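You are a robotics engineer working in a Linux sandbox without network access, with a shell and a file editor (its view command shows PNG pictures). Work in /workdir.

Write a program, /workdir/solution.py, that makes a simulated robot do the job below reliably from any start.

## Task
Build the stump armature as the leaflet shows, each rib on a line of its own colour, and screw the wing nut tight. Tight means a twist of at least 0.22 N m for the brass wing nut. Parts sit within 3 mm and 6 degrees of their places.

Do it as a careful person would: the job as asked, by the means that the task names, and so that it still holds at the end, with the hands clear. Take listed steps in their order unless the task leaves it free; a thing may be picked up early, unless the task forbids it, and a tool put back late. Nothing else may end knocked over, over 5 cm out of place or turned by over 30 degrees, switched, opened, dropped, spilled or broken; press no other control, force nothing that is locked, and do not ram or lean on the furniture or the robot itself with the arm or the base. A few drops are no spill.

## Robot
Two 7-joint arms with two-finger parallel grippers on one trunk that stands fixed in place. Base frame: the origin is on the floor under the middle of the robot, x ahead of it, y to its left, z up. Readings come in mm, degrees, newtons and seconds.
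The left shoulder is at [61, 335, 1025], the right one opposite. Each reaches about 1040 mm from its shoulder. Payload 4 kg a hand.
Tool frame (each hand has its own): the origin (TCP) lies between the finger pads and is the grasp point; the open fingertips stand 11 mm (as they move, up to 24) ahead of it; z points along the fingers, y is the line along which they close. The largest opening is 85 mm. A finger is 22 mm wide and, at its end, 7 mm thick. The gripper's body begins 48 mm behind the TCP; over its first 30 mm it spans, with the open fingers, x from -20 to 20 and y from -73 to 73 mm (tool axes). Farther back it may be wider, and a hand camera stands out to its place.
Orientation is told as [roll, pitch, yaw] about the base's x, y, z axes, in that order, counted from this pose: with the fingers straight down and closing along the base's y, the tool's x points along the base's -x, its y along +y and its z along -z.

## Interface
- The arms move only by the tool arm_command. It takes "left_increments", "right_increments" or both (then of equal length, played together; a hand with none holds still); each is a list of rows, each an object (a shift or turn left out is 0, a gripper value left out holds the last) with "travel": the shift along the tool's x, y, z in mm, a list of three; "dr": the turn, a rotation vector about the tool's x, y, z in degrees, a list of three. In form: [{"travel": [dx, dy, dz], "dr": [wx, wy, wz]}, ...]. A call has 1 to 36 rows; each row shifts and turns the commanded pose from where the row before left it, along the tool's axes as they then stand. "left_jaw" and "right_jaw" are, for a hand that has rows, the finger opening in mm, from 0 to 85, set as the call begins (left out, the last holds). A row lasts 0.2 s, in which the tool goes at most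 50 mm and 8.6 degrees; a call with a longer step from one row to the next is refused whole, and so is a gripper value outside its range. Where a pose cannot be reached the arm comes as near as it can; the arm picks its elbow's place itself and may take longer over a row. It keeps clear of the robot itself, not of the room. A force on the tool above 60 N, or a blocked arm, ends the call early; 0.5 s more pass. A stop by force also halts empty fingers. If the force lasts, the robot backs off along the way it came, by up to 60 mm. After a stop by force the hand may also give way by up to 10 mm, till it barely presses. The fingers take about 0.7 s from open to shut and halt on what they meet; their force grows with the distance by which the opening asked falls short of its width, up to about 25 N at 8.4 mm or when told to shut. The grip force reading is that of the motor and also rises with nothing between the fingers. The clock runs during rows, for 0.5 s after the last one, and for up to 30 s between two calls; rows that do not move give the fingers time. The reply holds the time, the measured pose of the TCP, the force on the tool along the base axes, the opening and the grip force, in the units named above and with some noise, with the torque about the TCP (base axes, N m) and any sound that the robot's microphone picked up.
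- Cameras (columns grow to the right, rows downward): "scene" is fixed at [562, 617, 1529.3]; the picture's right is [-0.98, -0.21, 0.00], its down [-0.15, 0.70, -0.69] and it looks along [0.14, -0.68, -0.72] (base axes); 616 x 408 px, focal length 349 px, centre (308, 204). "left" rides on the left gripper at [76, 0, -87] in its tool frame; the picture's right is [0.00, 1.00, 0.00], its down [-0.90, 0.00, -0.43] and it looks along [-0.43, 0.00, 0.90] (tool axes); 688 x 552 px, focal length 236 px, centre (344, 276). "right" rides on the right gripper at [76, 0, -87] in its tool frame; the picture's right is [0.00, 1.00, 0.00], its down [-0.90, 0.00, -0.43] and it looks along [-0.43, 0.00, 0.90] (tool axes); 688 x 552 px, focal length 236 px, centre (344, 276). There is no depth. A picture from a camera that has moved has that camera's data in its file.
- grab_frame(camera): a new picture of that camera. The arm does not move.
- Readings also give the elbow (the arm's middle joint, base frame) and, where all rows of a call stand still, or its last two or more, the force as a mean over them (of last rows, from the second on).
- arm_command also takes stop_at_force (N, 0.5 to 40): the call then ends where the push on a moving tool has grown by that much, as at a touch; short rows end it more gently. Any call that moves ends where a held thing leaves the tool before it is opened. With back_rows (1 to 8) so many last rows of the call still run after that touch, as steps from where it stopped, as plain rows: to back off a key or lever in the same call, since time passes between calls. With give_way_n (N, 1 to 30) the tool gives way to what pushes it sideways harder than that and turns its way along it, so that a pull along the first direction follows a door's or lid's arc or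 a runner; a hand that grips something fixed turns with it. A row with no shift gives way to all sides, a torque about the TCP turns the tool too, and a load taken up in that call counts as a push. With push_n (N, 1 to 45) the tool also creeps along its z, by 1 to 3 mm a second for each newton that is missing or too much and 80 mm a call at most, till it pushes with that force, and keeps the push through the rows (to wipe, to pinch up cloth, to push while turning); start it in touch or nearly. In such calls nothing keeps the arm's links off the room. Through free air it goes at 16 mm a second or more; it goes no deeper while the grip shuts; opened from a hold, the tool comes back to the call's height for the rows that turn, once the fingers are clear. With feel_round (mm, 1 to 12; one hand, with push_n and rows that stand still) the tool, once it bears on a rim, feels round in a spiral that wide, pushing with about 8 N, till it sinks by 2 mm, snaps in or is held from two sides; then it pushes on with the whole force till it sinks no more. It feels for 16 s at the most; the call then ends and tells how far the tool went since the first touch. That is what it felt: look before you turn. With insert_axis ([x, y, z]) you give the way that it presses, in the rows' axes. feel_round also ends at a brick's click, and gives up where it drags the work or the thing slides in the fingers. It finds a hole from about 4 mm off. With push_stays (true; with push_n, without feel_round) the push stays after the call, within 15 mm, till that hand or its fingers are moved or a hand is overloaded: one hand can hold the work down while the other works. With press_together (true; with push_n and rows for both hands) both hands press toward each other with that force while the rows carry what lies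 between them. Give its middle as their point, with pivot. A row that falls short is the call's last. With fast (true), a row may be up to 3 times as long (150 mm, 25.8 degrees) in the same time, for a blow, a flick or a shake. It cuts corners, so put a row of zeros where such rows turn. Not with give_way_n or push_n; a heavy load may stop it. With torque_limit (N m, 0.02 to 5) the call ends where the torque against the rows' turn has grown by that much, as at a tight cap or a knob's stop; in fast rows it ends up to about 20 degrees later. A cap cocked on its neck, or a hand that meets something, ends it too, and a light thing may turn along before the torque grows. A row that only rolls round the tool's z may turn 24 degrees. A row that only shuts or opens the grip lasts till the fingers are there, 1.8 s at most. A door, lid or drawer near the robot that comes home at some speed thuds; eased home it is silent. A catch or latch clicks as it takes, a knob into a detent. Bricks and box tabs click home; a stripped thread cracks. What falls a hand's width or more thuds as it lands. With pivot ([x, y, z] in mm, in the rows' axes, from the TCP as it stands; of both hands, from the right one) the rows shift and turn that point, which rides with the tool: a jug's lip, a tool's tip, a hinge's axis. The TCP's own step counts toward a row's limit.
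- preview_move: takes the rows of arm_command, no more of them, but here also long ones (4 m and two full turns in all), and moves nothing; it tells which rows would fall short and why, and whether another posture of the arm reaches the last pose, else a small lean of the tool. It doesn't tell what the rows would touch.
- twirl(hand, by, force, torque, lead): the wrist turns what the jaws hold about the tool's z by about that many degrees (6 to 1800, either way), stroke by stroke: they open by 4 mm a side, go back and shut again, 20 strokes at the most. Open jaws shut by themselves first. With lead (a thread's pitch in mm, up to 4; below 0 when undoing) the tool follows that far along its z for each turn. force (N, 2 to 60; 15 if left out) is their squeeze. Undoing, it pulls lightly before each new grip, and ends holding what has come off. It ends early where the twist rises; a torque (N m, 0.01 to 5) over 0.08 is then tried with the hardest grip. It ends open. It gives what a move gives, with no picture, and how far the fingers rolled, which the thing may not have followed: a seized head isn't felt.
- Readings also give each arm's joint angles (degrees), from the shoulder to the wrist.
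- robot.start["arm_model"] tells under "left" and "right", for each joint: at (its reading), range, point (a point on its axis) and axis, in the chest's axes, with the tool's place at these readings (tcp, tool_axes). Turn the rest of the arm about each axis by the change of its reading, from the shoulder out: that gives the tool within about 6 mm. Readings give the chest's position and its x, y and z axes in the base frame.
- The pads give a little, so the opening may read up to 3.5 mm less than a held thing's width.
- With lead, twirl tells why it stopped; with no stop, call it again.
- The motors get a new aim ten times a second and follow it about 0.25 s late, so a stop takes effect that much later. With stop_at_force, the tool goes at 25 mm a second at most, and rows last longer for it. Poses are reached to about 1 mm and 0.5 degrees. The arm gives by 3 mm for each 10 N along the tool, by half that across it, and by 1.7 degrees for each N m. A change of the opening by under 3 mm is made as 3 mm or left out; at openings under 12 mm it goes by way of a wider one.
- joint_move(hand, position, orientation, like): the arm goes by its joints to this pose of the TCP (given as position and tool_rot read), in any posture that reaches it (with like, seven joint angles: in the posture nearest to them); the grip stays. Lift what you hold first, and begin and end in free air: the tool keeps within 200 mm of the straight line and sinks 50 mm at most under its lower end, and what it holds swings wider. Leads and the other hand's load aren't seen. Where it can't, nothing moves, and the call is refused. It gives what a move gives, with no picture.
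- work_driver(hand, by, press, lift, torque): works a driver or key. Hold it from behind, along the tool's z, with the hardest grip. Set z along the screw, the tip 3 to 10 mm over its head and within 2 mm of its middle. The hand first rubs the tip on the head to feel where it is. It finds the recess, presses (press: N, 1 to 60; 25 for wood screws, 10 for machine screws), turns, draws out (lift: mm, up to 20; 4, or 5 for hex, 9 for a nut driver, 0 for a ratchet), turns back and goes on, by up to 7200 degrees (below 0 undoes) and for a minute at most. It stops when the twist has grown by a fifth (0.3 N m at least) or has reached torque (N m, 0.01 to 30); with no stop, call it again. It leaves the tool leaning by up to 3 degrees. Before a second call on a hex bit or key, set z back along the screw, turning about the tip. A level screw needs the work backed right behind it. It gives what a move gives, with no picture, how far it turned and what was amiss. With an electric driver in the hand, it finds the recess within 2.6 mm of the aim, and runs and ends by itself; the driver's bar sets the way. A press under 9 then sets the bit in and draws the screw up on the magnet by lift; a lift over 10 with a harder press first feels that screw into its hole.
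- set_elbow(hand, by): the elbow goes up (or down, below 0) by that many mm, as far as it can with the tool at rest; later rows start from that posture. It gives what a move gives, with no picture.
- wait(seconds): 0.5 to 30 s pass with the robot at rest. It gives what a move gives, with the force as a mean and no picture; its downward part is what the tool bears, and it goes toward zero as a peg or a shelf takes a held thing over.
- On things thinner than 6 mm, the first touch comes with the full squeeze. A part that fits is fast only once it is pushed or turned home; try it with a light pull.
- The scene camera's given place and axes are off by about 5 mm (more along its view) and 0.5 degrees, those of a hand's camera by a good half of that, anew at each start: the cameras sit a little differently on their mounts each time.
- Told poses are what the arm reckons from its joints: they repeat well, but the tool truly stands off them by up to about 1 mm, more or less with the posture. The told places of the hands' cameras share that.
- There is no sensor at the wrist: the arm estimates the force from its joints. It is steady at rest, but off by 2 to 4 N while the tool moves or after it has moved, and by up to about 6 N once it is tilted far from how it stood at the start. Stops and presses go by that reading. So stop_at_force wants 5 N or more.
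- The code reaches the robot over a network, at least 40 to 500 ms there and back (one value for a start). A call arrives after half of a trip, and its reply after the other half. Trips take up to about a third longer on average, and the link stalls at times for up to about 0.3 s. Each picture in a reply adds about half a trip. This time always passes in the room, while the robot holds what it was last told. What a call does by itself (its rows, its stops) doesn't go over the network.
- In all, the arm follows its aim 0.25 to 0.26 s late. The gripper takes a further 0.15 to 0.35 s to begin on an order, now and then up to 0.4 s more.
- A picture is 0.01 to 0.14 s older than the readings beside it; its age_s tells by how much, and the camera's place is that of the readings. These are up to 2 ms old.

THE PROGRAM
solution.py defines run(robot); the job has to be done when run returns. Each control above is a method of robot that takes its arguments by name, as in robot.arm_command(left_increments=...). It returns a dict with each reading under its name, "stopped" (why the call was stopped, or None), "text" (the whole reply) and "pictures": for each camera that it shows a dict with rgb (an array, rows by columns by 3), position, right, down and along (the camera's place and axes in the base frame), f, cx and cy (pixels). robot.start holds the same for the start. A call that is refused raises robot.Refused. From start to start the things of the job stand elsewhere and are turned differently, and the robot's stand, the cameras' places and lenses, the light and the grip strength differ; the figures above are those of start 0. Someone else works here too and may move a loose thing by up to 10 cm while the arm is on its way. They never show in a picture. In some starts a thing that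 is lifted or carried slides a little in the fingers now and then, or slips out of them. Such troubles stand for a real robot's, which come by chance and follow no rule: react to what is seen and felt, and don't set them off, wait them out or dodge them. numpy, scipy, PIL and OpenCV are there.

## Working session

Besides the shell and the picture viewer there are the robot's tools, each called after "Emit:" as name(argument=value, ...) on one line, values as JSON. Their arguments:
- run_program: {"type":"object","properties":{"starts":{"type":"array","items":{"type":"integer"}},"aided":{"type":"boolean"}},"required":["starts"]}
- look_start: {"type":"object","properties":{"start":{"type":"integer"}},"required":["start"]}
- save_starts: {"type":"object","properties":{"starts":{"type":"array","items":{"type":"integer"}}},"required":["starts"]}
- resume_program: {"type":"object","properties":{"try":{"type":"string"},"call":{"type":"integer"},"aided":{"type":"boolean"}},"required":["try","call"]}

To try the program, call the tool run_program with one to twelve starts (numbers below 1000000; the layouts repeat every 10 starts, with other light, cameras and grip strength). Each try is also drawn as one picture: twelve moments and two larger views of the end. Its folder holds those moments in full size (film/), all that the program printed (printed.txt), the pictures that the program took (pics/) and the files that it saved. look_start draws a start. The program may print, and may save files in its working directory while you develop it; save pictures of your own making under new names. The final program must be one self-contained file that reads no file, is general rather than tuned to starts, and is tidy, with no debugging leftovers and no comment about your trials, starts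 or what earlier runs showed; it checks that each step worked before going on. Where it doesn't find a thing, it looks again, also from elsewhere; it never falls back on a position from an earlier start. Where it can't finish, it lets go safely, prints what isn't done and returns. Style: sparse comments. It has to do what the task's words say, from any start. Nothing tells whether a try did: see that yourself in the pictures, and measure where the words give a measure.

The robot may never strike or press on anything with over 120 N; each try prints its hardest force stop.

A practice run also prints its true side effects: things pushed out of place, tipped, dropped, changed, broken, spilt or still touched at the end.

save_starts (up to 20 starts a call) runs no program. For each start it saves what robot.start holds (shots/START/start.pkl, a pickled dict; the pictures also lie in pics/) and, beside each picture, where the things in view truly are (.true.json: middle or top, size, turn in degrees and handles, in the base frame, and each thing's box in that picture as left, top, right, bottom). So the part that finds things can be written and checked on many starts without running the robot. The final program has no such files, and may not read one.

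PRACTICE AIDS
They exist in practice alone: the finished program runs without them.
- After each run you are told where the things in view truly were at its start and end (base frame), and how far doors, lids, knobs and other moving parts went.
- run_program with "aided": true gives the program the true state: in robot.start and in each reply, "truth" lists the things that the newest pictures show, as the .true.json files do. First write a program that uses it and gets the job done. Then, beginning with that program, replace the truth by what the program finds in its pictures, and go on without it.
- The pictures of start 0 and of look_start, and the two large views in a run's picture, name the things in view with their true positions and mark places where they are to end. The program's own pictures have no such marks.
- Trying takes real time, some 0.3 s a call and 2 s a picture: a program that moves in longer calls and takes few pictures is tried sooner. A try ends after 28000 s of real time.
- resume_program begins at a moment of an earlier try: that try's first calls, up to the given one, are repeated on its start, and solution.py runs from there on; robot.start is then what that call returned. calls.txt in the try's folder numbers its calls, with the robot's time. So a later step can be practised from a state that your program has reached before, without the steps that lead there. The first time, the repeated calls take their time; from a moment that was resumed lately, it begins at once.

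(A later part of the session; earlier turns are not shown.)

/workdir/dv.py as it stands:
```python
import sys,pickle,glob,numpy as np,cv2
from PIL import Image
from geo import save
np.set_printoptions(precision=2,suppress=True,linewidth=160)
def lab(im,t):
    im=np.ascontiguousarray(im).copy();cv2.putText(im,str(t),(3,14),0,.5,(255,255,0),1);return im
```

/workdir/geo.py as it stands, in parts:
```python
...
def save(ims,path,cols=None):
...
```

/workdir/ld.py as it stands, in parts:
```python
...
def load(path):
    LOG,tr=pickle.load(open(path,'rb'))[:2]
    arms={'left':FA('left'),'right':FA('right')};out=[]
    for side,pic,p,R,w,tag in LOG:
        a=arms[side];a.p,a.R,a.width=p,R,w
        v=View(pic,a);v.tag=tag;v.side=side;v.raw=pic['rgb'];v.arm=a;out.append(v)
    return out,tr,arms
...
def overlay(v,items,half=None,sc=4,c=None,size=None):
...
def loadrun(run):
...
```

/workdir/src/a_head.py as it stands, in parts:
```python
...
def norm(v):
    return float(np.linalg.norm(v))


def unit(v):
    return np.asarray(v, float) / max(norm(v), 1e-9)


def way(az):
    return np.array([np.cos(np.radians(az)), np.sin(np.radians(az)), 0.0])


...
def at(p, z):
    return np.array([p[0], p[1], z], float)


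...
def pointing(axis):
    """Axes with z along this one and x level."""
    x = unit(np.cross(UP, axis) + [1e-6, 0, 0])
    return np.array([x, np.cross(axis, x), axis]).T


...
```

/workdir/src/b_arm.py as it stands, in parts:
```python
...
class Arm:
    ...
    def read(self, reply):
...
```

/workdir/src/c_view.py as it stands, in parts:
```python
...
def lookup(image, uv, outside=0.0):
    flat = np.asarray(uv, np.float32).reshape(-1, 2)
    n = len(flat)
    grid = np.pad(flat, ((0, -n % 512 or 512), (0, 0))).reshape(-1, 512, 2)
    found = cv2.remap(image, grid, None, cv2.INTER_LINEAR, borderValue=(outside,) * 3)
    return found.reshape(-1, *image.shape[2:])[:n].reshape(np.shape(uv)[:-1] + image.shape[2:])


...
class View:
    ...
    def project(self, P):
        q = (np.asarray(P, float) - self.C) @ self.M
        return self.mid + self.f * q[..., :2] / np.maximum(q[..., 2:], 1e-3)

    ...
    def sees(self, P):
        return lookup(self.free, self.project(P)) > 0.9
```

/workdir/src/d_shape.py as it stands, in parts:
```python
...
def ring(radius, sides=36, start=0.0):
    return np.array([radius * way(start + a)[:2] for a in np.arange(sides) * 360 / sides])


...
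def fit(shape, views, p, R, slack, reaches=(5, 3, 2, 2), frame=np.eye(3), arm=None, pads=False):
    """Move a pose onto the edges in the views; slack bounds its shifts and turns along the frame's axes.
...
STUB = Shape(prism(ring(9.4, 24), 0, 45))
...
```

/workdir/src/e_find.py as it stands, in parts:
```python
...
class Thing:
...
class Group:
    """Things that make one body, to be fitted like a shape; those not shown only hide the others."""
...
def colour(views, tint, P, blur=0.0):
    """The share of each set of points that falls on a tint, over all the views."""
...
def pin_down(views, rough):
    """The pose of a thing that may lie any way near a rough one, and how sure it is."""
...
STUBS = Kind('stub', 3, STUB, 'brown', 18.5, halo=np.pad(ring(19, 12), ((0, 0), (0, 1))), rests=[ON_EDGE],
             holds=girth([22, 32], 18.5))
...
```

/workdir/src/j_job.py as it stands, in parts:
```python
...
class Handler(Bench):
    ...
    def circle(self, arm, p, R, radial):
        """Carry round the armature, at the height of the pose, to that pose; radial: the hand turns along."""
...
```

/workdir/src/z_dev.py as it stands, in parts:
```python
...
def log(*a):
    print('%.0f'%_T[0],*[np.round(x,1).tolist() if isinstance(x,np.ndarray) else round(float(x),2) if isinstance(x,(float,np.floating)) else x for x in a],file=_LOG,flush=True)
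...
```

```bash
cd /workdir; cat > lg.sh <<'E'
#!/bin/sh
# lg.sh RUN : the events of a run
grep -E 'STEP|DROP|AGAIN|HUNTED|stand up|close|^[0-9]+ down|REFUSED|Error|Failed|60 N|blocked|over the limit' runs/$1/log.txt | awk '/STEP/{s=$0;next}{if(s)print s;s="";print}' | sed 's/\.[0-9]*\([],)]\)/\1/g; s/err.* F / F /' | cut -c1-${2:-170}
E
chmod +x lg.sh; for s in 41 44; do echo == $s; ./lg.sh 020_start$s; done; grep -h 'stopped' runs/020*/log.txt | sed 's/.*stopped/stopped/; s/row [0-9]*//' | sort | uniq -c
```

```text
== 41
47 STEP 2
71 DROP spacer 9 [654, 53, 949]
73 AGAIN the spacer slipped out
78 HUNTED spacer [659, 53, 758] 0.92 truth [(658, 53, 759)]
233 STEP 6
248 DROP spacer 6 [645, 154, 794]
249 AGAIN the spacer slipped out
280 HUNTED spacer [637, 232, 750] 0.0 truth [(636, 231, 750)]
492 STEP 12
506 DROP blue rib 12 [656, -207, 810]
507 AGAIN the blue rib slipped out
548 HUNTED blue rib [699, -304, 761] 81.52 truth [(696, -303, 761)]
555 stand up blue rib [699, -304, 761] 81.52 cost 6.98 [719, -347, 783] [0, 0, -0] [0, -0, -0] to [546, -518, 740] -37.09 0.0
561 close [-2, -1, -0] 0.92 0.7
573    r play [559, -539, 895]  F [-0, 2, -1] T -0.34 w 48.7 [-90, 86, -77, 94, 8, 39, 90]  stopped in row 29 (right hand): the arm was blocked (upper arm on something 
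583 down [0, 0, 2]
622 STEP 13
636 DROP blue rib 8 [681, -239, 809]
637 AGAIN the blue rib slipped out
675 HUNTED blue rib [633, -239, 757] 90.26 truth [(630, -238, 757)]
    raise Failed(f'a fallen {kind.name} could not be stood up')
<run_path>.Failed: a fallen blue rib could not be stood up
== 44
50 STEP 2
74 DROP spacer 9 [693, 46, 948]
75 AGAIN the spacer slipped out
106 HUNTED spacer [646, 111, 750] 89.95 truth [(645, 112, 751)]
134 stand up spacer [646, 111, 750] 90.05 cost 12.12 [638, 125, 768] [0, -0, -0] [0, -0, 0] to [575, 420, 740] -155.2 0.0
143 close [-0, 0, -0] 0.95 0.97
156 down [0, -0, -0]
201 STEP 3
207 AGAIN the large disc is not where it was
215 HUNTED large disc [552, 118, 752] 0.0 truth [(551, 118, 752)]
308 STEP 5
324 AGAIN the small disc slipped out
331 HUNTED small disc [770, 85, 749] 0.33 truth [(769, 86, 752)]
697 STEP 15
726 DROP wing nut 9 [676, -282, 795]
728 AGAIN the wing nut slipped out
737 HUNTED wing nut [654, -294, 751] 0.0 truth []
969 STEP 17
984 DROP stub 8 [575, -265, 855]
986 AGAIN the stub slipped out
992 HUNTED stub [545, -269, 746] 89.97 truth [(547, -268, 749)]
1001 stand up stub [545, -269, 746] 89.97 cost 8.22 [560, -263, 768] [-0, -0, -0] [0, 0, -0] to [575, -500, 740] 146.83 0.0
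1006 close [-1, -0, 0] 0.97 1.0
1020 down [0, 0, -3]
1044 AGAIN a stub stands on its head
1052 stand up stub [571, -501, 762] 180.0 cost 209.08 [571, -505, 775] [0, 0, -1] [0, -1, -0] to [613, -277, 749] 3.2 90.0
1058 close [0, 0, -0] 0.89 1.0
1074 down [4, 4, 88]
1082 stand up stub [615, -300, 749] 90.0 cost 4.83 [615, -316, 768] [-0, 0, -0] [0, -0, -0] to [575, -500, 740] -3.17 0.0
1089 close [0, -0, -0] 0.02 0.0
1089 AGAIN the stub is not where it was
1119 HUNTED stub [564, -196, 745] 87.5 truth [(565, -195, 749)]
1122 stand up stub [564, -196, 745] 87.5 cost 63.68 [566, -191, 767] [0, 0, -1] [-0, -0, -0] to [568, -521, 749] 161.83 90.0
1128 close [-1, 1, 0] 0.61 0.93
1139 down [0, -0, -3]
1147 stand up stub [575, -500, 749] 90.0 cost 4.29 [580, -482, 766] [-0, -0, -0] [-0, -0, 0] to [615, -300, 740] 168.2 0.0
1154 close [-0, 0, -0] 0.79 0.96
1166 down [-0, -0, 0]
1177 AGAIN a stub stands on its head
1188 stand up stub [613, -301, 762] 180.0 cost 209.14 [615, -298, 775] [-0, -0, -1] [0, 0, -0] to [568, -521, 749] -18.17 90.0
1196 close [0, -0, -0] 0.82 0.98
1208 down [2, -0, 17]
1216 stand up stub [575, -500, 749] 90.0 cost 4.29 [580, -482, 766] [-0, -0, -0] [-0, -0, 0] to [615, -300, 740] -41.8 0.0
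1226 close [-2, -0, 0] 0.76 0.89
1237 down [0, -0, 1]
      6 stopped in  (left hand): the force on the tool changed by as much as  
      3 stopped in  (left hand): the force on the tool changed by as much as w 
      1 stopped in  (left hand): the held thing left the tool; the commanded p 
      1 stopped in  (right hand): it sank and bears again, or is held from two 
      1 stopped in  (right hand): the arm was blocked (hand on something outs 
      5 stopped in  (right hand): the arm was blocked (hand on something outsi 
      1 stopped in  (right hand): the arm was blocked (upper arm on something 
      2 stopped in  (right hand): the force on the tool changed by as much as 
     43 stopped in  (right hand): the force on the tool changed by as much as  
      1 stopped in  (right hand): the force on the tool passed its limit at 6 
      2 stopped in  (right hand): the force on the tool passed its limit at 63 
      1 stopped in  (right hand): the force on the tool passed its limit at 68 
      1 stopped in  (right hand): the force on the tool passed its limit at 70 
      1 stopped in  (right hand): the force on the tool passed its limit at 74 
      1 stopped in  (right hand): the force on the tool passed its limit at 81 
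      1 stopped in  (right hand): the force on the tool passed its limit at 84 
      1 stopped in  (right hand): the force on the tool passed its limit at 87 
      1 stopped in  (right hand): the force on the tool passed its limit at 9 
      2 stopped in  (right hand): the torque grew by the amount asked; the co 
      2 stopped in  (right hand): the torque grew by the amount asked; the com 
```

```bash
cd /workdir; cat > tr.sh <<'E'
#!/bin/sh
# tr.sh RUN t0 t1 : compact trace
awk -v a=$2 -v b=$3 '$1>=a && $1<=b' runs/$1/log.txt | python3 -c "
import sys,re
for l in sys.stdin:
    l=re.sub(r'-?\d+\.\d+',lambda m:('%.0f' if abs(float(m[0]))>20 else '%.1f')%float(m[0]) if abs(float(m[0]))>1.5 or ' play ' not in l else '%.0f'%float(m[0]),l).replace(', ',',').replace('-0,','0,').replace('-0]','0]').replace('[0,0,0]','0').replace('(right hand): ','').replace('(left hand): ','').replace('stopped in row','STOP').replace('the force on the tool','F')
    print(re.sub(' +',' ',l).strip()[:${4:-190}])"
E
chmod +x tr.sh; ./tr.sh 020_start41 555 590; echo; grep -n 'passed its\|blocked' runs/020_start4[45]/log.txt | sed 's/\.[0-9]*\([],)]\)/\1/g' | cut -c14-230
```

```text
555 r play [520,-370,1000] err [0,-1,1] 0 F [0,0,1] T 0 w 85 [10,11,20,108,-10,42,15]
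555 stand up blue rib [700,-305,762] 82 cost 7.0 [719,-348,783] [0.4,0.1,-0.9] [0.3,-0.9,-0.0] to [546,-518,740] -37 0.0
559 r play [719,-348,975] err [1,0,-1] 0 F [0,-1,2.8] T 0 w 60 [10,39,29,72,-35,57,-45]
561 r play [719,-348,828] err [-1,0,-1] 0 F [0,1,1] T -0 w 60 [7,48,23,83,-44,38,-33]
561 close [-2.0,-1.1,-0.1] 0.9 0.7
562 r play [706,-352,811] err [0,1,1] 0 F [-2,-1,1] T 0 w 60 [6,48,21,86,-46,35,-30]
564 r play [717,-349,783] err [0,-1,-1] 0 F [-2.6,0,2.0] T -0 w 60 [5,52,19,84,-47,33,-29] {'stop_at_force': 8}
566 r play [717,-349,783] err [0,-1,-1] 0 F [-2.6,0,1.9] T -0 w 49 [5,52,19,84,-47,33,-29]
573 r play [559,-540,895] err [12.4,12.5,5.7] [-6.1,5.0,-9.5] F [0,2.5,-1] T -0 w 49 [-90,86,-77,94,8,39,90] STOP 29 the arm was blocked (upper arm on something
574 r play [559,-540,975] err 0 0 F [-1,0,-1] T -0 w 49 [-88,87,-84,82,4,59,91]
579 r jump [559,-540,975] err [0.1,0.2,0.1] [-0.2,0.1,0.2] F [-0.9,1.7,-1.4] T -0.3 w 49 [-56,56,-2,84,-69,94,141]
580 r play [559,-540,895] err 0 0 F [-1,1,0] T -0 w 49 [-57,65,-2,82,-68,91,148]
580 held blue rib [-0.4,-0.6,-3.3] [-0.0,0.0,0.0] 0.9 [145,141,90,90]
581 r play [559,-540,867] err 0 0 F [-2.5,2.0,-1] T -1 w 49 [-56,68,-1,81,-69,91,150]
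583 r play [559,-540,850] err [0,0,7.2] 0 F [-1,0,0] T -0 w 49 [-56,69,-1,81,-69,90,151] {'stop_at_force': 5} STOP 7 F changed by as much as
583 down [0.1,0.1,2.2]
584 r play [559,-540,858] err 0 0 F [-1,0,0] T -0 w 67 [-56,69,-1,81,-69,90,151]
586 r play [529,-579,935] err [0,1,0] 0 F [-1,1,-2.6] T -0 w 67 [-60,61,-1,80,-66,96,144]
586 fetch blue rib [546,-518,740] -37 -19.8

t44/log.txt:645:1067    r play [614, -286, 792] err [3, 3, 60] [9, -5, 2] F [1, -1, 4] T 0.05 w 18.0 [40, 67, 18, 67, 42, 82, -138]  stopped in row 20 (right hand): the force on the tool passed its limit at 6 
t44/log.txt:647:1070    r play [614, -286, 792] err [0, 4, 61] [8, -6, 0] F [0, 1, -0] T 0.23 w 18.0 [40, 68, 18, 66, 42, 84, -139]  stopped in row 3 (right hand): the force on the tool passed its limit at 87 
t44/log.txt:649:1071    r play [614, -285, 766] err [1, 2, 79] [11, -6, 1] F [0, 0, 2] T 0.22 w 18.0 [41, 68, 19, 68, 42, 81, -140]  stopped in row 3 (right hand): the force on the tool passed its limit at 70 
t44/log.txt:650:1072    r play [614, -285, 766] err [4, 3, 73] [15, -6, 2] F [0, 0, 1] T 0.16 w 18.0 [40, 66, 17, 69, 42, 78, -140]  stopped in row 3 (right hand): the force on the tool passed its limit at 63 
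t44/log.txt:651:1073    r play [614, -285, 766] err [3, 3, 73] [15, -6, 2] F [-0, 0, 1] T 0.24 w 18.0 [40, 66, 17, 69, 42, 79, -140]  stopped in row 3 (right hand): the force on the tool passed its limit at 84 
t45/log.txt:747:1342    r play [598, -446, 792] err [6, -5, 76] [0, -2, -0] F [-0, 1, 0] T 0.44 w 18.4 [25, 73, 23, 60, 41, 90, -132]  stopped in row 21 (right hand): the arm was blocked (hand on something outs 
t45/log.txt:750:1346    r play [598, -446, 792] err [8, -4, 73] [0, -3, -1] F [-1, 0, 2] T 0.5 w 18.4 [16, 72, 1, 58, 58, 99, -140]  stopped in row 2 (right hand): the arm was blocked (hand on something outsi 
t45/log.txt:752:1348    r play [598, -446, 763] err [16, -4, 99] [2, -5, -1] F [1, 0, 3] T 0.08 w 18.4 [16, 72, 2, 57, 57, 99, -141]  stopped in row 3 (right hand): the arm was blocked (hand on something outsi 
t45/log.txt:753:1349    r play [598, -446, 763] err [22, -3, 97] [2, -7, -1] F [0, 2, 1] T 0.27 w 18.4 [16, 73, 3, 56, 57, 98, -141]  stopped in row 3 (right hand): the arm was blocked (hand on something outsi 
t45/log.txt:754:1350    r play [598, -446, 763] err [26, -2, 97] [2, -8, -1] F [-1, 2, 3] T 0.41 w 18.4 [16, 73, 4, 54, 56, 98, -142]  stopped in row 3 (right hand): the arm was blocked (hand on something outsi 
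t45/log.txt:755:1353    r play [598, -446, 746] err [32, -2, 102] [1, -4, -0] F [-1, 2, 0] T 0.45 w 18.4 [17, 74, 5, 54, 55, 96, -145] {'stop_at_force': 5} stopped in row 2 (right hand): the arm was blocked (hand on s
t45/log.txt:935:1659    r play [574, -286, 793] err [-0, 4, 56] [9, -4, 1] F [-3, -0, 3] T 0.4 w 18.4 [45, 64, 20, 76, 41, 79, -142]  stopped in row 20 (right hand): the force on the tool passed its limit at 9 
t45/log.txt:937:1662    r play [574, -286, 793] err [0, 1, 58] [7, -5, 1] F [-2, -0, 6] T 0.57 w 18.4 [45, 65, 21, 76, 41, 80, -142]  stopped in row 2 (right hand): the force on the tool passed its limit at 63 
t45/log.txt:939:1664    r play [574, -285, 764] err [2, -1, 71] [16, -3, 1] F [-0, -0, 0] T 0.33 w 18.4 [42, 62, 18, 79, 40, 74, -141]  stopped in row 3 (right hand): the force on the tool passed its limit at 74 
t45/log.txt:940:1665    r play [574, -285, 764] err [4, 2, 69] [17, -3, 2] F [0, -0, 1] T 0.07 w 18.4 [43, 62, 18, 79, 40, 73, -141]  stopped in row 3 (right hand): the force on the tool passed its limit at 81 
t45/log.txt:941:1667    r play [574, -285, 764] err [6, -1, 64] [20, -4, 1] F [-2, 1, -4] T 0.37 w 18.4 [41, 61, 18, 79, 39, 71, -140]  stopped in row 3 (right hand): the force on the tool passed its limit at 68 
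```

```bash
cd /workdir; for s in 45 46; do echo == $s; ./lg.sh 020_start$s 140 | grep -v ' play '; done; grep -h ' sight ' runs/020_start45/log.txt | awk '{gsub(/[][,]/,""); if ($6^2+$7^2>6 || $9^2>4) print}'
```

```text
== 45
98 STEP 3
116 DROP large disc 4 [606, 69, 796]
118 AGAIN the large disc slipped out
127 HUNTED large disc [592, 84, 752] 0.0 truth [(592, 85, 752)]
178 STEP 4
197 DROP spacer 9 [645, 42, 949]
198 AGAIN the spacer slipped out
225 HUNTED spacer [726, 79, 758] 0.52 truth [(726, 81, 759)]
323 STEP 7
341 DROP small disc 6 [639, 131, 795]
343 AGAIN the small disc slipped out
351 HUNTED small disc [638, 161, 752] 0.0 truth [(638, 162, 752)]
396 STEP 8
429 DROP red rib 10 [685, -162, 810]
431 AGAIN the red rib slipped out
467 HUNTED red rib [693, -202, 829] 0.0 truth [(695, -203, 829)]
604 STEP 12
621 DROP blue rib 13 [625, -214, 809]
622 AGAIN the blue rib slipped out
666 HUNTED blue rib [605, -305, 757] 78.03 truth [(607, -306, 758)]
673 stand up blue rib [605, -305, 757] 78.03 cost 0.68 [567, -345, 775] [0, 0, -0] [0, 0, 0] to [541, -545, 740] -23.97 0.0
680 close [-0, -1, -0] 0.9 1.0
695 down [-0, -0, 2]
814 STEP 15
846 DROP wing nut 10 [645, -275, 949]
848 AGAIN the wing nut slipped out
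857 HUNTED wing nut [646, -273, 751] 0.0 truth []
1134 STEP 17
1142 AGAIN the stub is not where it was
1152 HUNTED stub [591, -326, 747] 91.62 truth [(592, -327, 749)]
1172 stand up stub [591, -326, 747] 91.62 cost 13.1 [586, -323, 768] [0, -0, -0] [-0, 0, -0] to [575, -520, 740] 159.85 0.0
1185 close [0, -0, 0] 0.63 1.0
1202 down [0, -0, -3]
1242 DROP stub 13 [586, -398, 857]
1244 AGAIN the stub slipped out
1251 HUNTED stub [616, -424, 747] 88.79 truth [(618, -425, 749)]
1272 stand up stub [616, -424, 747] 88.79 cost 9.6 [610, -422, 768] [0, -0, -0] [-0, 0, -0] to [575, -560, 740] -23.97 0.0
1285 close [0, -0, 0] 0.77 0.99
1302 down [-0, 0, -0]
1316 AGAIN a stub stands on its head
1324 stand up stub [574, -556, 762] 180.0 cost 209.21 [574, -559, 775] [0, 0, -1] [0, -1, -0] to [600, -438, 749] -13.56 90.0
1331 close [-0, 0, -0] 0.93 1.0
1353 down [33, -2, 98]
1362 stand up stub [595, -460, 749] 90.0 cost 4.24 [590, -478, 766] [0, 0, -0] [0, 0, 0] to [575, -560, 740] -23.97 0.0
1374 close [0, -0, 0] 0.02 0.0
1374 AGAIN the stub is not where it was
1419 HUNTED stub [617, -395, 748] 92.33 truth [(619, -396, 749)]
1424 stand up stub [617, -395, 748] 92.33 cost 5.54 [606, -410, 766] [0, 0, -0] [-0, -0, -0] to [575, -520, 740] -35.15 0.0
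1433 close [0, -0, 0] 0.79 0.98
1446 down [0, -0, -5]
1494 STEP 18
1518 DROP stub 10 [571, -248, 856]
1520 AGAIN the stub slipped out
1530 HUNTED stub [535, -276, 748] 91.78 truth [(536, -278, 749)]
1546 stand up stub [535, -276, 748] 91.78 cost 5.0 [529, -283, 765] [0, 0, -0] [-0, -0, -0] to [575, -560, 740] -38.97 0.0
1559 close [-0, 0, 0] 0.04 0.0
1559 AGAIN the stub is not where it was
1591 HUNTED stub [598, -326, 748] 92.61 truth [(600, -327, 749)]
1594 stand up stub [598, -326, 748] 92.61 cost 6.14 [594, -321, 767] [0, -0, -0] [-0, 0, -0] to [575, -540, 740] 157.91 0.0
1604 close [-0, 0, -0] 0.74 0.99
1618 down [0, -0, 0]
1634 AGAIN a stub stands on its head
1642 stand up stub [573, -540, 762] 180.0 cost 209.02 [573, -543, 775] [0, 0, -1] [0, -1, -0] to [573, -277, 749] 3.44 90.0
1648 close [0, 0, 0] 0.92 0.97
1668 down [7, -1, 79]
1677 stand up stub [575, -300, 749] 90.0 cost 5.02 [576, -316, 768] [-0, 0, -0] [0, -0, -0] to [575, -520, 740] -20.15 0.0
1684 close [-0, 0, 0] 0.1 0.0
1684 AGAIN the stub is not where it was
1716 HUNTED stub [589, -225, 747] 88.41 truth [(590, -227, 749)]
1758 STEP 19
1763 stand up stub [589, -225, 747] 88.41 cost 115.27 [602, -224, 767] [-0, -0, -1] [1, 0, -0] to [575, -340, 740] 164.0 0.0
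1769 close [-1, -0, 0] 0.99 0.96
1775 AGAIN the stub was not gripped
1783 HUNTED stub [589, -225, 748] 87.58 truth [(590, -227, 749)]
1799 stand up stub [589, -225, 748] 87.58 cost 114.49 [602, -224, 768] [-0, -0, -1] [1, 0, -0] to [575, -340, 740] 164.0 0.0
1805 close [-0, 0, 0] 0.99 0.97
1810 AGAIN the stub was not gripped
1818 HUNTED stub [589, -225, 748] 92.62 truth [(590, -227, 749)]
1833 stand up stub [589, -225, 748] 92.62 cost 15.31 [571, -227, 766] [0, 0, -0] [0, 0, 0] to [575, -340, 740] -151.0 0.0
1841 close [-0, -0, -0] 0.92 1.0
1857 down [0, 0, 0]
== 46
54 STEP 2
78 DROP spacer 5 [637, 54, 833]
80 AGAIN the spacer slipped out
111 HUNTED spacer [711, 39, 750] 0.0 truth [(709, 38, 750)]
245 STEP 6
262 DROP spacer 7 [647, 92, 794]
263 AGAIN the spacer slipped out
292 HUNTED spacer [687, 173, 751] 89.64 truth [(686, 172, 751)]
297 stand up spacer [687, 173, 751] 89.64 cost 3.25 [672, 178, 766] [0, -0, -0] [0, -0, 0] to [635, 400, 740] -158.16 0.0
303 close [-0, -0, -0] 0.87 0.99
320 down [0, -0, 0]
404 STEP 8
433 DROP red rib 13 [698, -108, 809]
434 AGAIN the red rib slipped out
464 HUNTED red rib [824, -206, 744] 90.11 truth [(824, -205, 744)]
471 stand up red rib [824, -206, 744] 90.11 cost 71.47 [839, -224, 765] [0, -0, -0] [0, -0, 0] to [586, -615, 744] 157.91 90.0
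477 close [-0, -0, -0] 0.93 1.0
493 down [0, -0, 0]
500 stand up red rib [575, -540, 744] 90.0 cost 9.76 [610, -495, 763] [-0, -0, -0] [0, 0, -0] to [596, -395, 740] -6.84 0.0
508 close [1, -1, -0] 0.92 0.72
517 AGAIN the red rib was not gripped
529 HUNTED red rib [581, -543, 743] 89.73 truth [(582, -542, 744)]
558 stand up red rib [581, -543, 743] 89.73 cost 11.13 [615, -506, 762] [-0, 0, -1] [0, 0, -0] to [599, -415, 740] 23.16 0.0
568 close [0, -0, -0] 0.92 0.93
588 down [-0, -0, -4]
646 STEP 9
662 DROP red rib 8 [672, -158, 810]
664 AGAIN the red rib slipped out
696 HUNTED red rib [642, -282, 743] 89.97 truth [(643, -281, 744)]
733 STEP 10
736 stand up red rib [642, -282, 743] 89.97 cost 116.97 [596, -300, 763] [-0, 0, -1] [0, 0, 0] to [538, -525, 740] -22.09 0.0
742 close [0, -0, -0] 0.92 0.93
752 AGAIN the red rib was not gripped
760 HUNTED red rib [647, -284, 743] 90.07 truth [(647, -283, 744)]
781 stand up red rib [647, -284, 743] 90.07 cost 16.44 [617, -285, 763] [-0, 0, -1] [-0, -0, 0] to [544, -564, 740] 37.91 0.0
789 close [-0, 1, -0] 0.92 0.92
806 down [-0, -0, 1]
835 DROP red rib 11 [574, -321, 810]
836 AGAIN the red rib slipped out
1005 HUNTED red rib None None truth [(685, -67, 829), (577, -85, 829), (669, -427, 775)]
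    raise Failed(f'a {kind.name} is missing')
<run_path>.Failed: a red rib is missing
415 sight 644.9 -115.4 763.9 -1.1 2.6 -0.0 0.3 0.84
830 sight 645.0 -115.1 764.1 -1.2 2.2 -0.3 0.07 0.75
1478 sight 646.8 -109.1 763.9 2.3 6.2 -0.2 3.21 0.72
1494 sight 649.3 -108.6 764.0 2.5 0.4 0.1 2.38 0.74
1739 sight 651.2 -110.9 764.1 1.9 -2.3 0.1 -2.58 0.7
1758 sight 648.6 -108.1 764.0 -2.6 2.8 -0.1 1.39 0.76
```

```bash
cd /workdir; cat > t26.py <<'E'
from ld import *
import re
ims=[]
for run in ('020_start44','020_start45'):
  L=loadrun(run);meta=pickle.load(open('runs/%s/views.pkl'%run,'rb'))
  lines=open('runs/%s/log.txt'%run).read().split('\n')
  for l in lines:
    m=re.match(r'(\d+) HUNTED stub \[(.*?)\]',l)
    if not m: continue
    t=int(m[1]);c=np.array(eval(m[2]))
    idx=[i for i in range(len(L)) if meta[i][6]<=t+.6][-3:]
    vs=[L[i] for i in idx]
    sure,th=pin_down(vs,Thing(STUBS,c-22.5*way(0),pointing(way(0))))
    row=[]
    for v in vs:
        im=overlay(v,[],c=th.middle,half=40,size=160)
        uv=(v.project(th.p)-np.round(v.project(th.middle)-40))*2
        cv2.circle(im,tuple(np.round(uv+[0,0]).astype(int).tolist()),16,(0,255,0),1)
        row.append(lab(im,'%d %.2f'%(t,-th.R[:,2]@unit(v.C-th.p))))
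    ims.append(np.hstack(row))
ims+= [ims[0]*0]*(-len(ims)%3)
Image.fromarray(np.vstack([np.hstack(ims[i:i+3]) for i in range(0,len(ims),3)])).save('v/a.jpg',quality=92)
E
python3 t26.py; grep -h ' bore ' runs/020_start44/log.txt | awk '$1==992||$1==1119' | head -20
```

```text
992 bore -1 0.53 0.14
992 bore -1 0.3 0.1
992 bore 1 0.99 0.21
992 bore 1 0.88 -0.07
1119 bore 1 0.22 0.16
```

View /workdir/v/a.jpg

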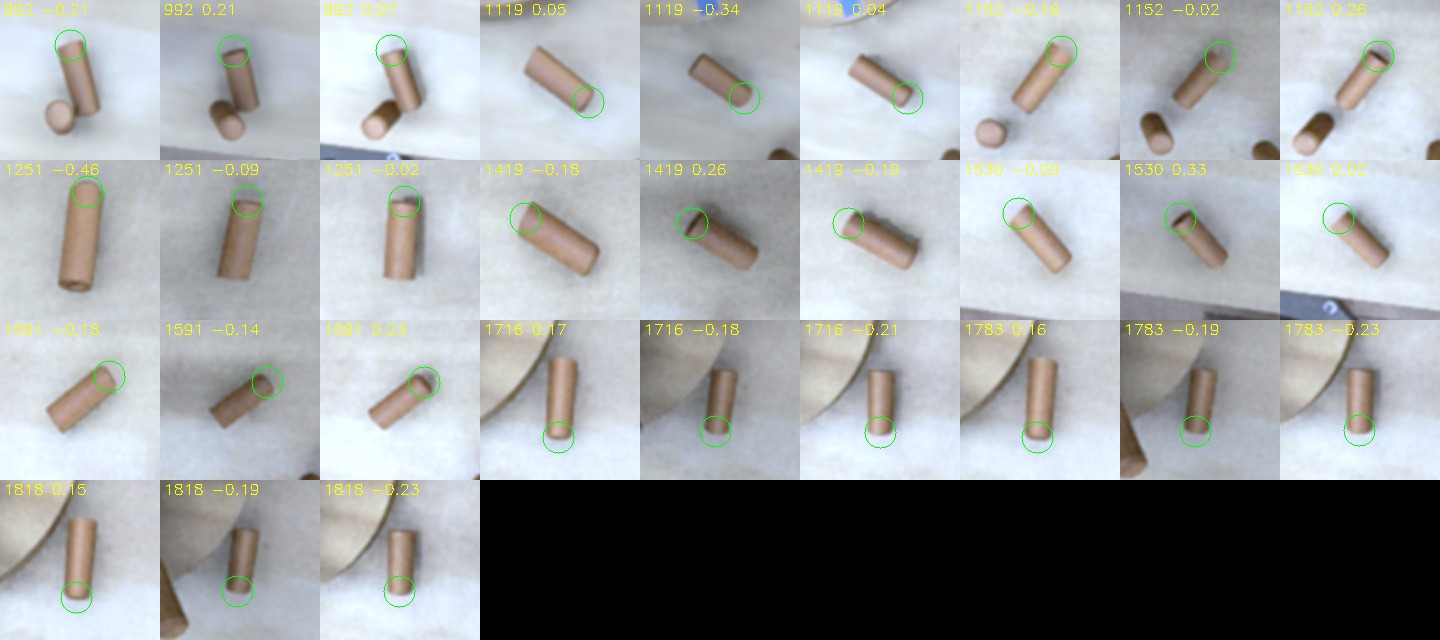

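```bash
cd /workdir; cat > t27.py <<'E'
from ld import *
import re
ims=[]
for run in ('020_start44','020_start45'):
  L=loadrun(run);meta=pickle.load(open('runs/%s/views.pkl'%run,'rb'))
  lines=open('runs/%s/log.txt'%run).read().split('\n')
  for l in lines:
    m=re.match(r'(\d+) HUNTED stub \[(.*?)\]',l)
    if not m: continue
    t=int(m[1]);c=np.array(eval(m[2]))
    idx=[i for i in range(len(L)) if meta[i][6]<=t+.6][-3:]
    sure,th=pin_down([L[i] for i in idx],Thing(STUBS,c-22.5*way(0),pointing(way(0))))
    best=[]
    for i in [i for i in range(len(L)) if t-8<meta[i][6]<=t+36 and meta[i][3]>25]:
        v=L[i]
        for z,s in ((0,-1),(45,1)):
            e=th.p+z*th.R[:,2];sq=s*th.R[:,2]@unit(v.C-e)
            if sq>.3 and v.sees(e) and colour([v],'brown',th.paint)>.7: best.append((sq,z,v,e))
    for sq,z,v,e in sorted(best,key=lambda b:-b[0])[:3]:
        ims.append(lab(overlay(v,[],c=e,half=20,size=160),'%d z%d %.2f d%d'%(t,z,sq,norm(v.C-e))))
ims+= [ims[0]*0]*(-len(ims)%9)
Image.fromarray(np.vstack([np.hstack(ims[i:i+9]) for i in range(0,len(ims),9)])).save('v/a.jpg',quality=92)
E
python3 t27.py
```

```text
(no output)
```

View /workdir/v/a.jpg

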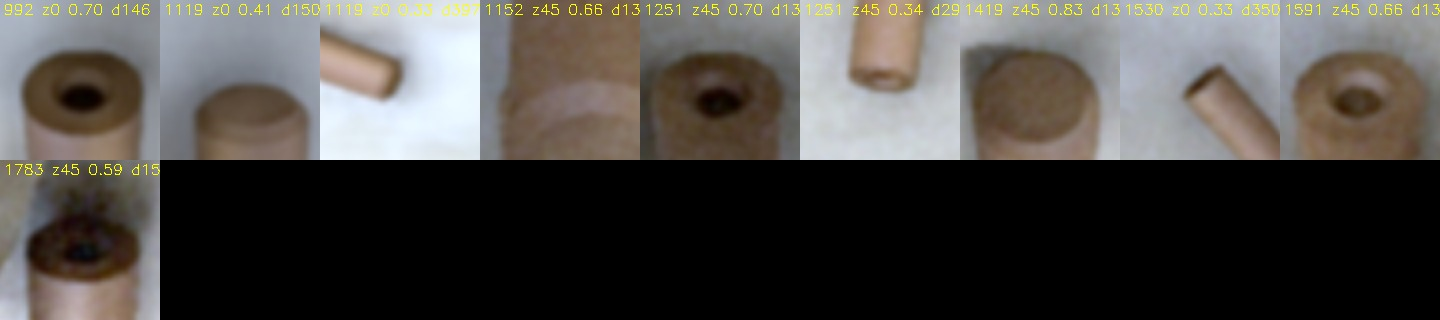

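```bash
cd /workdir; cat > t28.py <<'E'
from ld import *
import re
def metrics(v,th,z):
    e=th.p+z*th.R[:,2]
    g=lambda r,n:lookup(v.light,v.project(e+np.pad(ring(r,n),((0,0),(0,1)))@th.R.T))
    inner=np.concatenate([g(.1,1),g(1.5,6),g(3,12)])
    return 'rim-min %.2f range %.2f'%(np.median(g(5.8,16))-inner.min(),np.ptp(np.concatenate([inner,g(4.2,12)])))
for run in ('020_start44','020_start45','019_start30','019_start33'):
  L=loadrun(run);meta=pickle.load(open('runs/%s/views.pkl'%run,'rb'))
  lines=open('runs/%s/log.txt'%run).read().split('\n')
  last=None
  for k,l in enumerate(lines):
    m=re.match(r'(\d+) stand up stub (\[.*?\]) (\S+) cost \S+ (\[.*?\]) (\[.*?\]) (\[.*?\])',l)
    if m and float(m[3])<135:
        c,x=np.array(eval(m[2])),np.array(eval(m[6]));t=int(next(q for q in lines[k:] if ' close ' in q).split()[0])
        th=Thing(STUBS,c-22.5*unit(at(x,0)),pointing(unit(at(x,0))))
    elif (m:=re.match(r'(\d+) spot stub (\[.*?\])',l)) and ' bore ' in lines[k+1]:
        t=int(m[1]);th=Thing(STUBS,np.array(eval(m[2])),np.eye(3))
    else: continue
    v=L[max(i for i in range(len(L)) if meta[i][6]<=t+.6)]
    mid,R,met=fit(Group([Thing(STUBS,-STUB.middle,np.eye(3))]),[v],th.middle,th.R,[4,4,4,8,8,0],(6,4,3,2),th.R)
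    th=Thing(STUBS,mid-R@STUB.middle,R)
    for z,s in ((0,-1),(45,1)):
        e=th.p+z*th.R[:,2];sq=s*th.R[:,2]@unit(v.C-e)
        if sq>.3 and met>.5: print(run[-2:],t,'lean %d sq %.2f met %.2f'%(th.lean,sq,met),metrics(v,th,z))
E
python3 t28.py; ./tr.sh 020_start45 1455 1494 150
```

```text
44 976 lean 0 sq 1.00 met 1.00 rim-min -0.03 range 0.16
44 1006 lean 88 sq 0.73 met 1.00 rim-min 1.44 range 1.56
44 1044 lean 0 sq 0.99 met 0.97 rim-min 1.48 range 1.45
44 1128 lean 92 sq 0.42 met 0.75 rim-min 0.18 range 0.18
44 1177 lean 0 sq 0.99 met 0.97 rim-min 1.53 range 1.49
44 1248 lean 0 sq 0.99 met 0.95 rim-min -0.02 range 0.22
44 1288 lean 0 sq 0.99 met 0.91 rim-min -0.05 range 0.11
44 1321 lean 0 sq 0.92 met 0.97 rim-min 0.13 range 0.36
45 1185 lean 94 sq 0.62 met 0.65 rim-min 0.11 range 0.37
45 1232 lean 1 sq 1.00 met 0.97 rim-min 0.13 range 0.38
45 1285 lean 86 sq 0.73 met 0.94 rim-min 1.29 range 1.52
45 1316 lean 1 sq 1.00 met 0.94 rim-min 1.71 range 1.47
45 1433 lean 93 sq 0.82 met 0.87 rim-min 0.08 range 0.24
45 1460 lean 0 sq 1.00 met 0.95 rim-min 0.06 range 0.38
45 1508 lean 0 sq 1.00 met 1.00 rim-min 0.04 range 0.28
45 1604 lean 86 sq 0.73 met 0.91 rim-min 0.83 range 1.24
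45 1634 lean 0 sq 1.00 met 1.00 rim-min 1.85 range 1.83
45 1728 lean 0 sq 1.00 met 1.00 rim-min 0.01 range 0.10
45 1769 lean 87 sq 0.61 met 1.00 rim-min 0.58 range 0.96
45 1805 lean 86 sq 0.61 met 1.00 rim-min 0.55 range 0.67
45 1866 lean 1 sq 1.00 met 1.00 rim-min -0.01 range 0.14
30 828 lean 0 sq 0.98 met 0.97 rim-min 0.03 range 0.21
30 864 lean 0 sq 1.00 met 1.00 rim-min 0.00 range 0.16
30 902 lean 0 sq 0.93 met 0.99 rim-min 0.06 range 0.20
33 736 lean 1 sq 1.00 met 1.00 rim-min -0.02 range 0.19
33 776 lean 0 sq 0.98 met 0.95 rim-min 0.03 range 0.14
33 810 lean 0 sq 1.00 met 0.99 rim-min 0.08 range 0.18
1458 r jump [572,-500,975] err [0.6,-0.3,0.3] [0.1,-0.2,-0.2] F [0.8,0.2,0.0] T 0.1 w 51 [3,31,0,92,47,61,-109]
1460 r play [572,-500,834] err 0 0 F [-1,1,0] T 0 w 51 [6,44,4,100,56,46,-127]
1460 spot stub [574,-518,740] 0.0 0.6 0.9
1460 bore 1 1.0 -0.1
1462 r play [573,-512,810] err 0 0 F [-1,0,0] T 0 w 32 [6,46,7,104,63,38,-130]
1464 r play [573,-512,780] err 0 0 F [1,2.1,2.0] T 0 w 32 [7,50,9,104,66,36,-135] {'stop_at_force': 8}
1465 r play [573,-512,780] err 0 0 F [1,2.1,2.1] T 0 w 17.9 [7,50,9,104,66,36,-135]
1478 r play [643,18.7,896] err [-1,0,-1] 0 F [1,-1,0] T 0 w 17.9 [19,68,-57,34,51,92,44]
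1478 held stub [-0.0,0.0,-3.6] [-0.0,0.1,-0.0] 0.9 [146,141,82,95]
1478 sight [647,-109,764] [2.3,6.2,-0.2] 3.2 0.7
1481 r play [641,10.0,882] err [-1,0,0] 0 F [2,1,0] T 0 w 17.9 [17,68,-57,37,51,90,43]
1482 r play [641,10.0,882] err [-1,1,-1] 0 F [2,0,0] T 0 w 17.9 [17,68,-57,37,51,90,43]
1483 r play [641,10.0,882] err [0,0,1] 0 F [0,-1,1] T 0 w 17.9 [17,68,-57,38,51,90,43]
1487 r play [642,-10.0,859] err [0,2.0,3.1] 0 F [0,3.0,6.3] T 0 w 17.9 [13,68,-59,44,53,86,41] {'stop_at_force': 8}
1487 stub in [-0.2,-0.3,-2.3]
1487 stub in [-0.2,-0.3,-2.3]
1487 stub in [-0.2,-0.3,-2.3]
1489 r play [642,-10.0,859] err [0,2.0,3.0] 0 F [0,0,2.7] T 0 w 32 [13,68,-59,44,53,86,41]
1490 r play [641,-10.0,899] err [0,0,1] 0 F [0,-2.1,1.7] T -0 w 32 [14,66,-58,40,51,91,43]
1494 r play [594,-129,985] err [0,-1,1] 0 F [0,-1,1] T 0 w 70 [-15,33,-55,94,44,46,-35]
1494 sight [649,-109,764] [2.5,0.4,0.1] 2.4 0.7
1494 placed stub [0.1,-0.3,-0.6] [0.1,-0.0,-0.0] 0.9
1494 STEP 18
1494 stub plan 15.6 30 -143 [0.1,0.1,-1.0]
1494 fetch stub [554,-295,740] -60 15.5
```

```bash
cd /workdir; cat > t29.py <<'E'
"""t29.py RUN:t[:x,y,z] ... : crops of the last views before those times"""
from ld import *
rows=[]
for a in sys.argv[1:]:
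    run,t,c,*n=a.split(':');L=loadrun(run);meta=pickle.load(open('runs/%s/views.pkl'%run,'rb'));c=np.array(eval(c),float)
    for i in [i for i in range(len(L)) if meta[i][6]<=float(t)+.6][-int(n[0] if n else 3):]:
        v=L[i];rows.append(lab(overlay(v,[],c=c,half=int(min(260,110*v.f/max(60,(c-v.C)@v.M[:,2]))),size=400),'%s %d t%d'%(run[-2:],i,meta[i][6]))[:400,:400])
rows=[np.pad(r,((0,400-r.shape[0]),(0,400-r.shape[1]),(0,0))) for r in rows];rows+=[rows[0]*0]*(-len(rows)%4)
Image.fromarray(np.vstack([np.hstack(rows[i:i+4]) for i in range(0,len(rows),4)])).save('v/a.jpg',quality=90)
E
python3 t29.py 020_start41:675:633,-239,757:2 020_start46:509:575,-540,744:1 020_start46:743:642,-282,744:1 020_start46:848:669,-427,775:4;  ./tr.sh 020_start46 508 517 150; ./tr.sh 020_start46 742 752 150; ./tr.sh 020_start46 836 880 100 | grep -v play
```

```text
508 r play [610,-495,809] err [0,1,-1] 0 F [-1.8,0,0] T 0 w 60 [-8,68,-28,61,62,92,39]
508 close [1.9,-1.0,-0.1] 0.9 0.7
510 r play [612,-496,794] err [0,1,0] 0 F [-5.5,2.0,0] T 1 w 60 [-8,69,-28,60,62,91,38]
512 r play [612,-496,764] err [0,0,-1] 0 F [-1,2.4,1] T 0 w 60 [-8,72,-27,60,63,89,37] {'stop_at_force': 8}
514 r play [612,-496,764] err [1,0,3.7] 0 F [-2.6,2.2,5.4] T 0 w 39 [-8,71,-27,60,63,89,37]
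516 r play [612,-496,764] err [1,0,3.7] 0 F [-2.1,1,0] T 0 w 60 [-8,71,-27,60,63,89,37]
517 r play [612,-496,814] err [-1,0,0] 0 F [-3.2,0,1] T 0 w 60 [-8,67,-27,61,61,92,40]
517 AGAIN the red rib was not gripped
742 r play [596,-301,808] err 0 0 F [-1,1,1.7] T -0 w 60 [10,45,12,86,-11,50,45]
742 close [0.2,-0.5,-0.1] 0.9 0.9
744 r play [597,-301,793] err 0 0 F [-2.2,-1,4.4] T 0 w 60 [10,47,11,86,-11,48,45]
746 r play [597,-301,763] err [0,-1,2.1] 0 F [0,-1,4.6] T -0 w 60 [9,49,10,87,-11,45,46] {'stop_at_force': 8}
748 r play [597,-301,763] err [3.3,0,9.5] 0 F [0,-1,16.3] T -0 w 0 [9,49,11,86,-11,46,45]
750 r play [597,-301,763] err [3.2,0,9.2] 0 F [-1,-1,1] T -0 w 60 [9,49,11,86,-11,46,45]
752 r play [597,-301,813] err 0 0 F [0,-1,1] T -0 w 60 [9,45,11,85,-10,51,44]
752 AGAIN the red rib was not gripped
836 AGAIN the red rib slipped out
844 pinned red rib [666,-367,914] 62 0.4
859 glimpse red rib [579,-100,828] 0.0 0.2
859 glimpse red rib [585,-131,828] 0.0 0.1
859 glimpse red rib [683,-447,744] 90 0.1
859 glimpse red rib [678,-431,766] 90 0.1
859 pinned red rib [578,-100,831] 8.9 0.6
859 pinned red rib [574,-84,839] 0.7 0.5
859 pinned red rib [679,-431,789] 144 0.5
859 pinned red rib [675,-424,792] 146 0.6
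```

View /workdir/v/a.jpg

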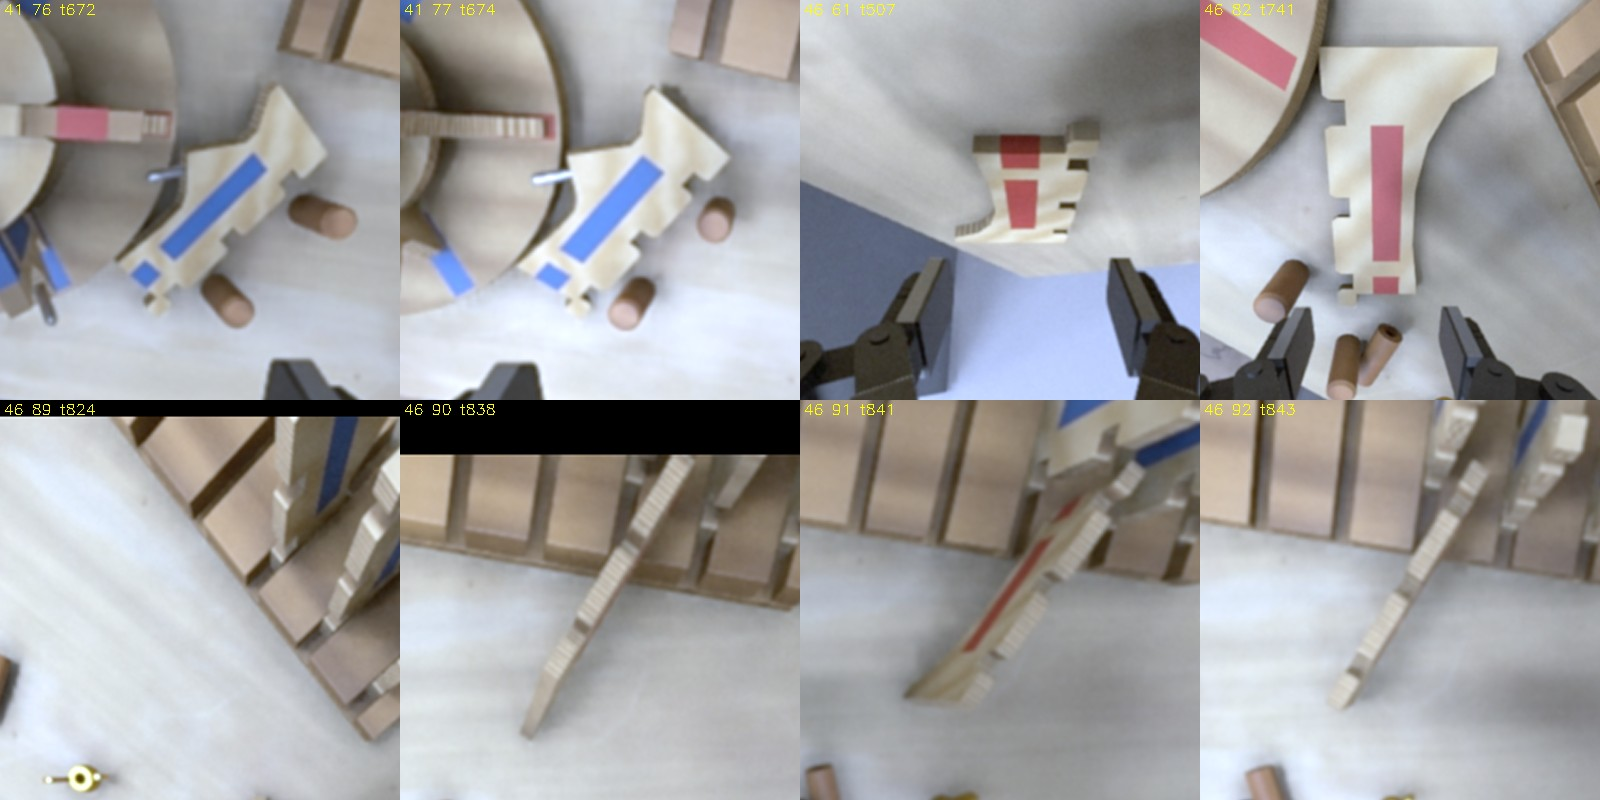

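```bash
cd /workdir; grep -n 'upper arm' runs/020_start41/calls.txt runs/020_start41/printed.txt | cut -c1-300; ls runs/020_start41/film; python3 - <<'E'
from ld import *
L=loadrun('020_start41');meta=pickle.load(open('runs/020_start41/views.pkl','rb'))
idx=[i for i in range(len(L)) if 500<meta[i][6]<600]
a=np.array(Image.open('runs/020_start41/pics/000_scene.png').convert('RGB'))
ims=[cv2.resize(a,(833,552))]+[L[i].raw for i in idx if 554<meta[i][6]<581][::2]
Image.fromarray(np.hstack(ims)).save('v/a.jpg',quality=85)
E
```

```text
00_0s.png
01_30s.png
02_62s.png
03_98s.png
04_129s.png
05_174s.png
06_220s.png
07_294s.png
08_367s.png
09_455s.png
10_573s.png
11_684s.png
```

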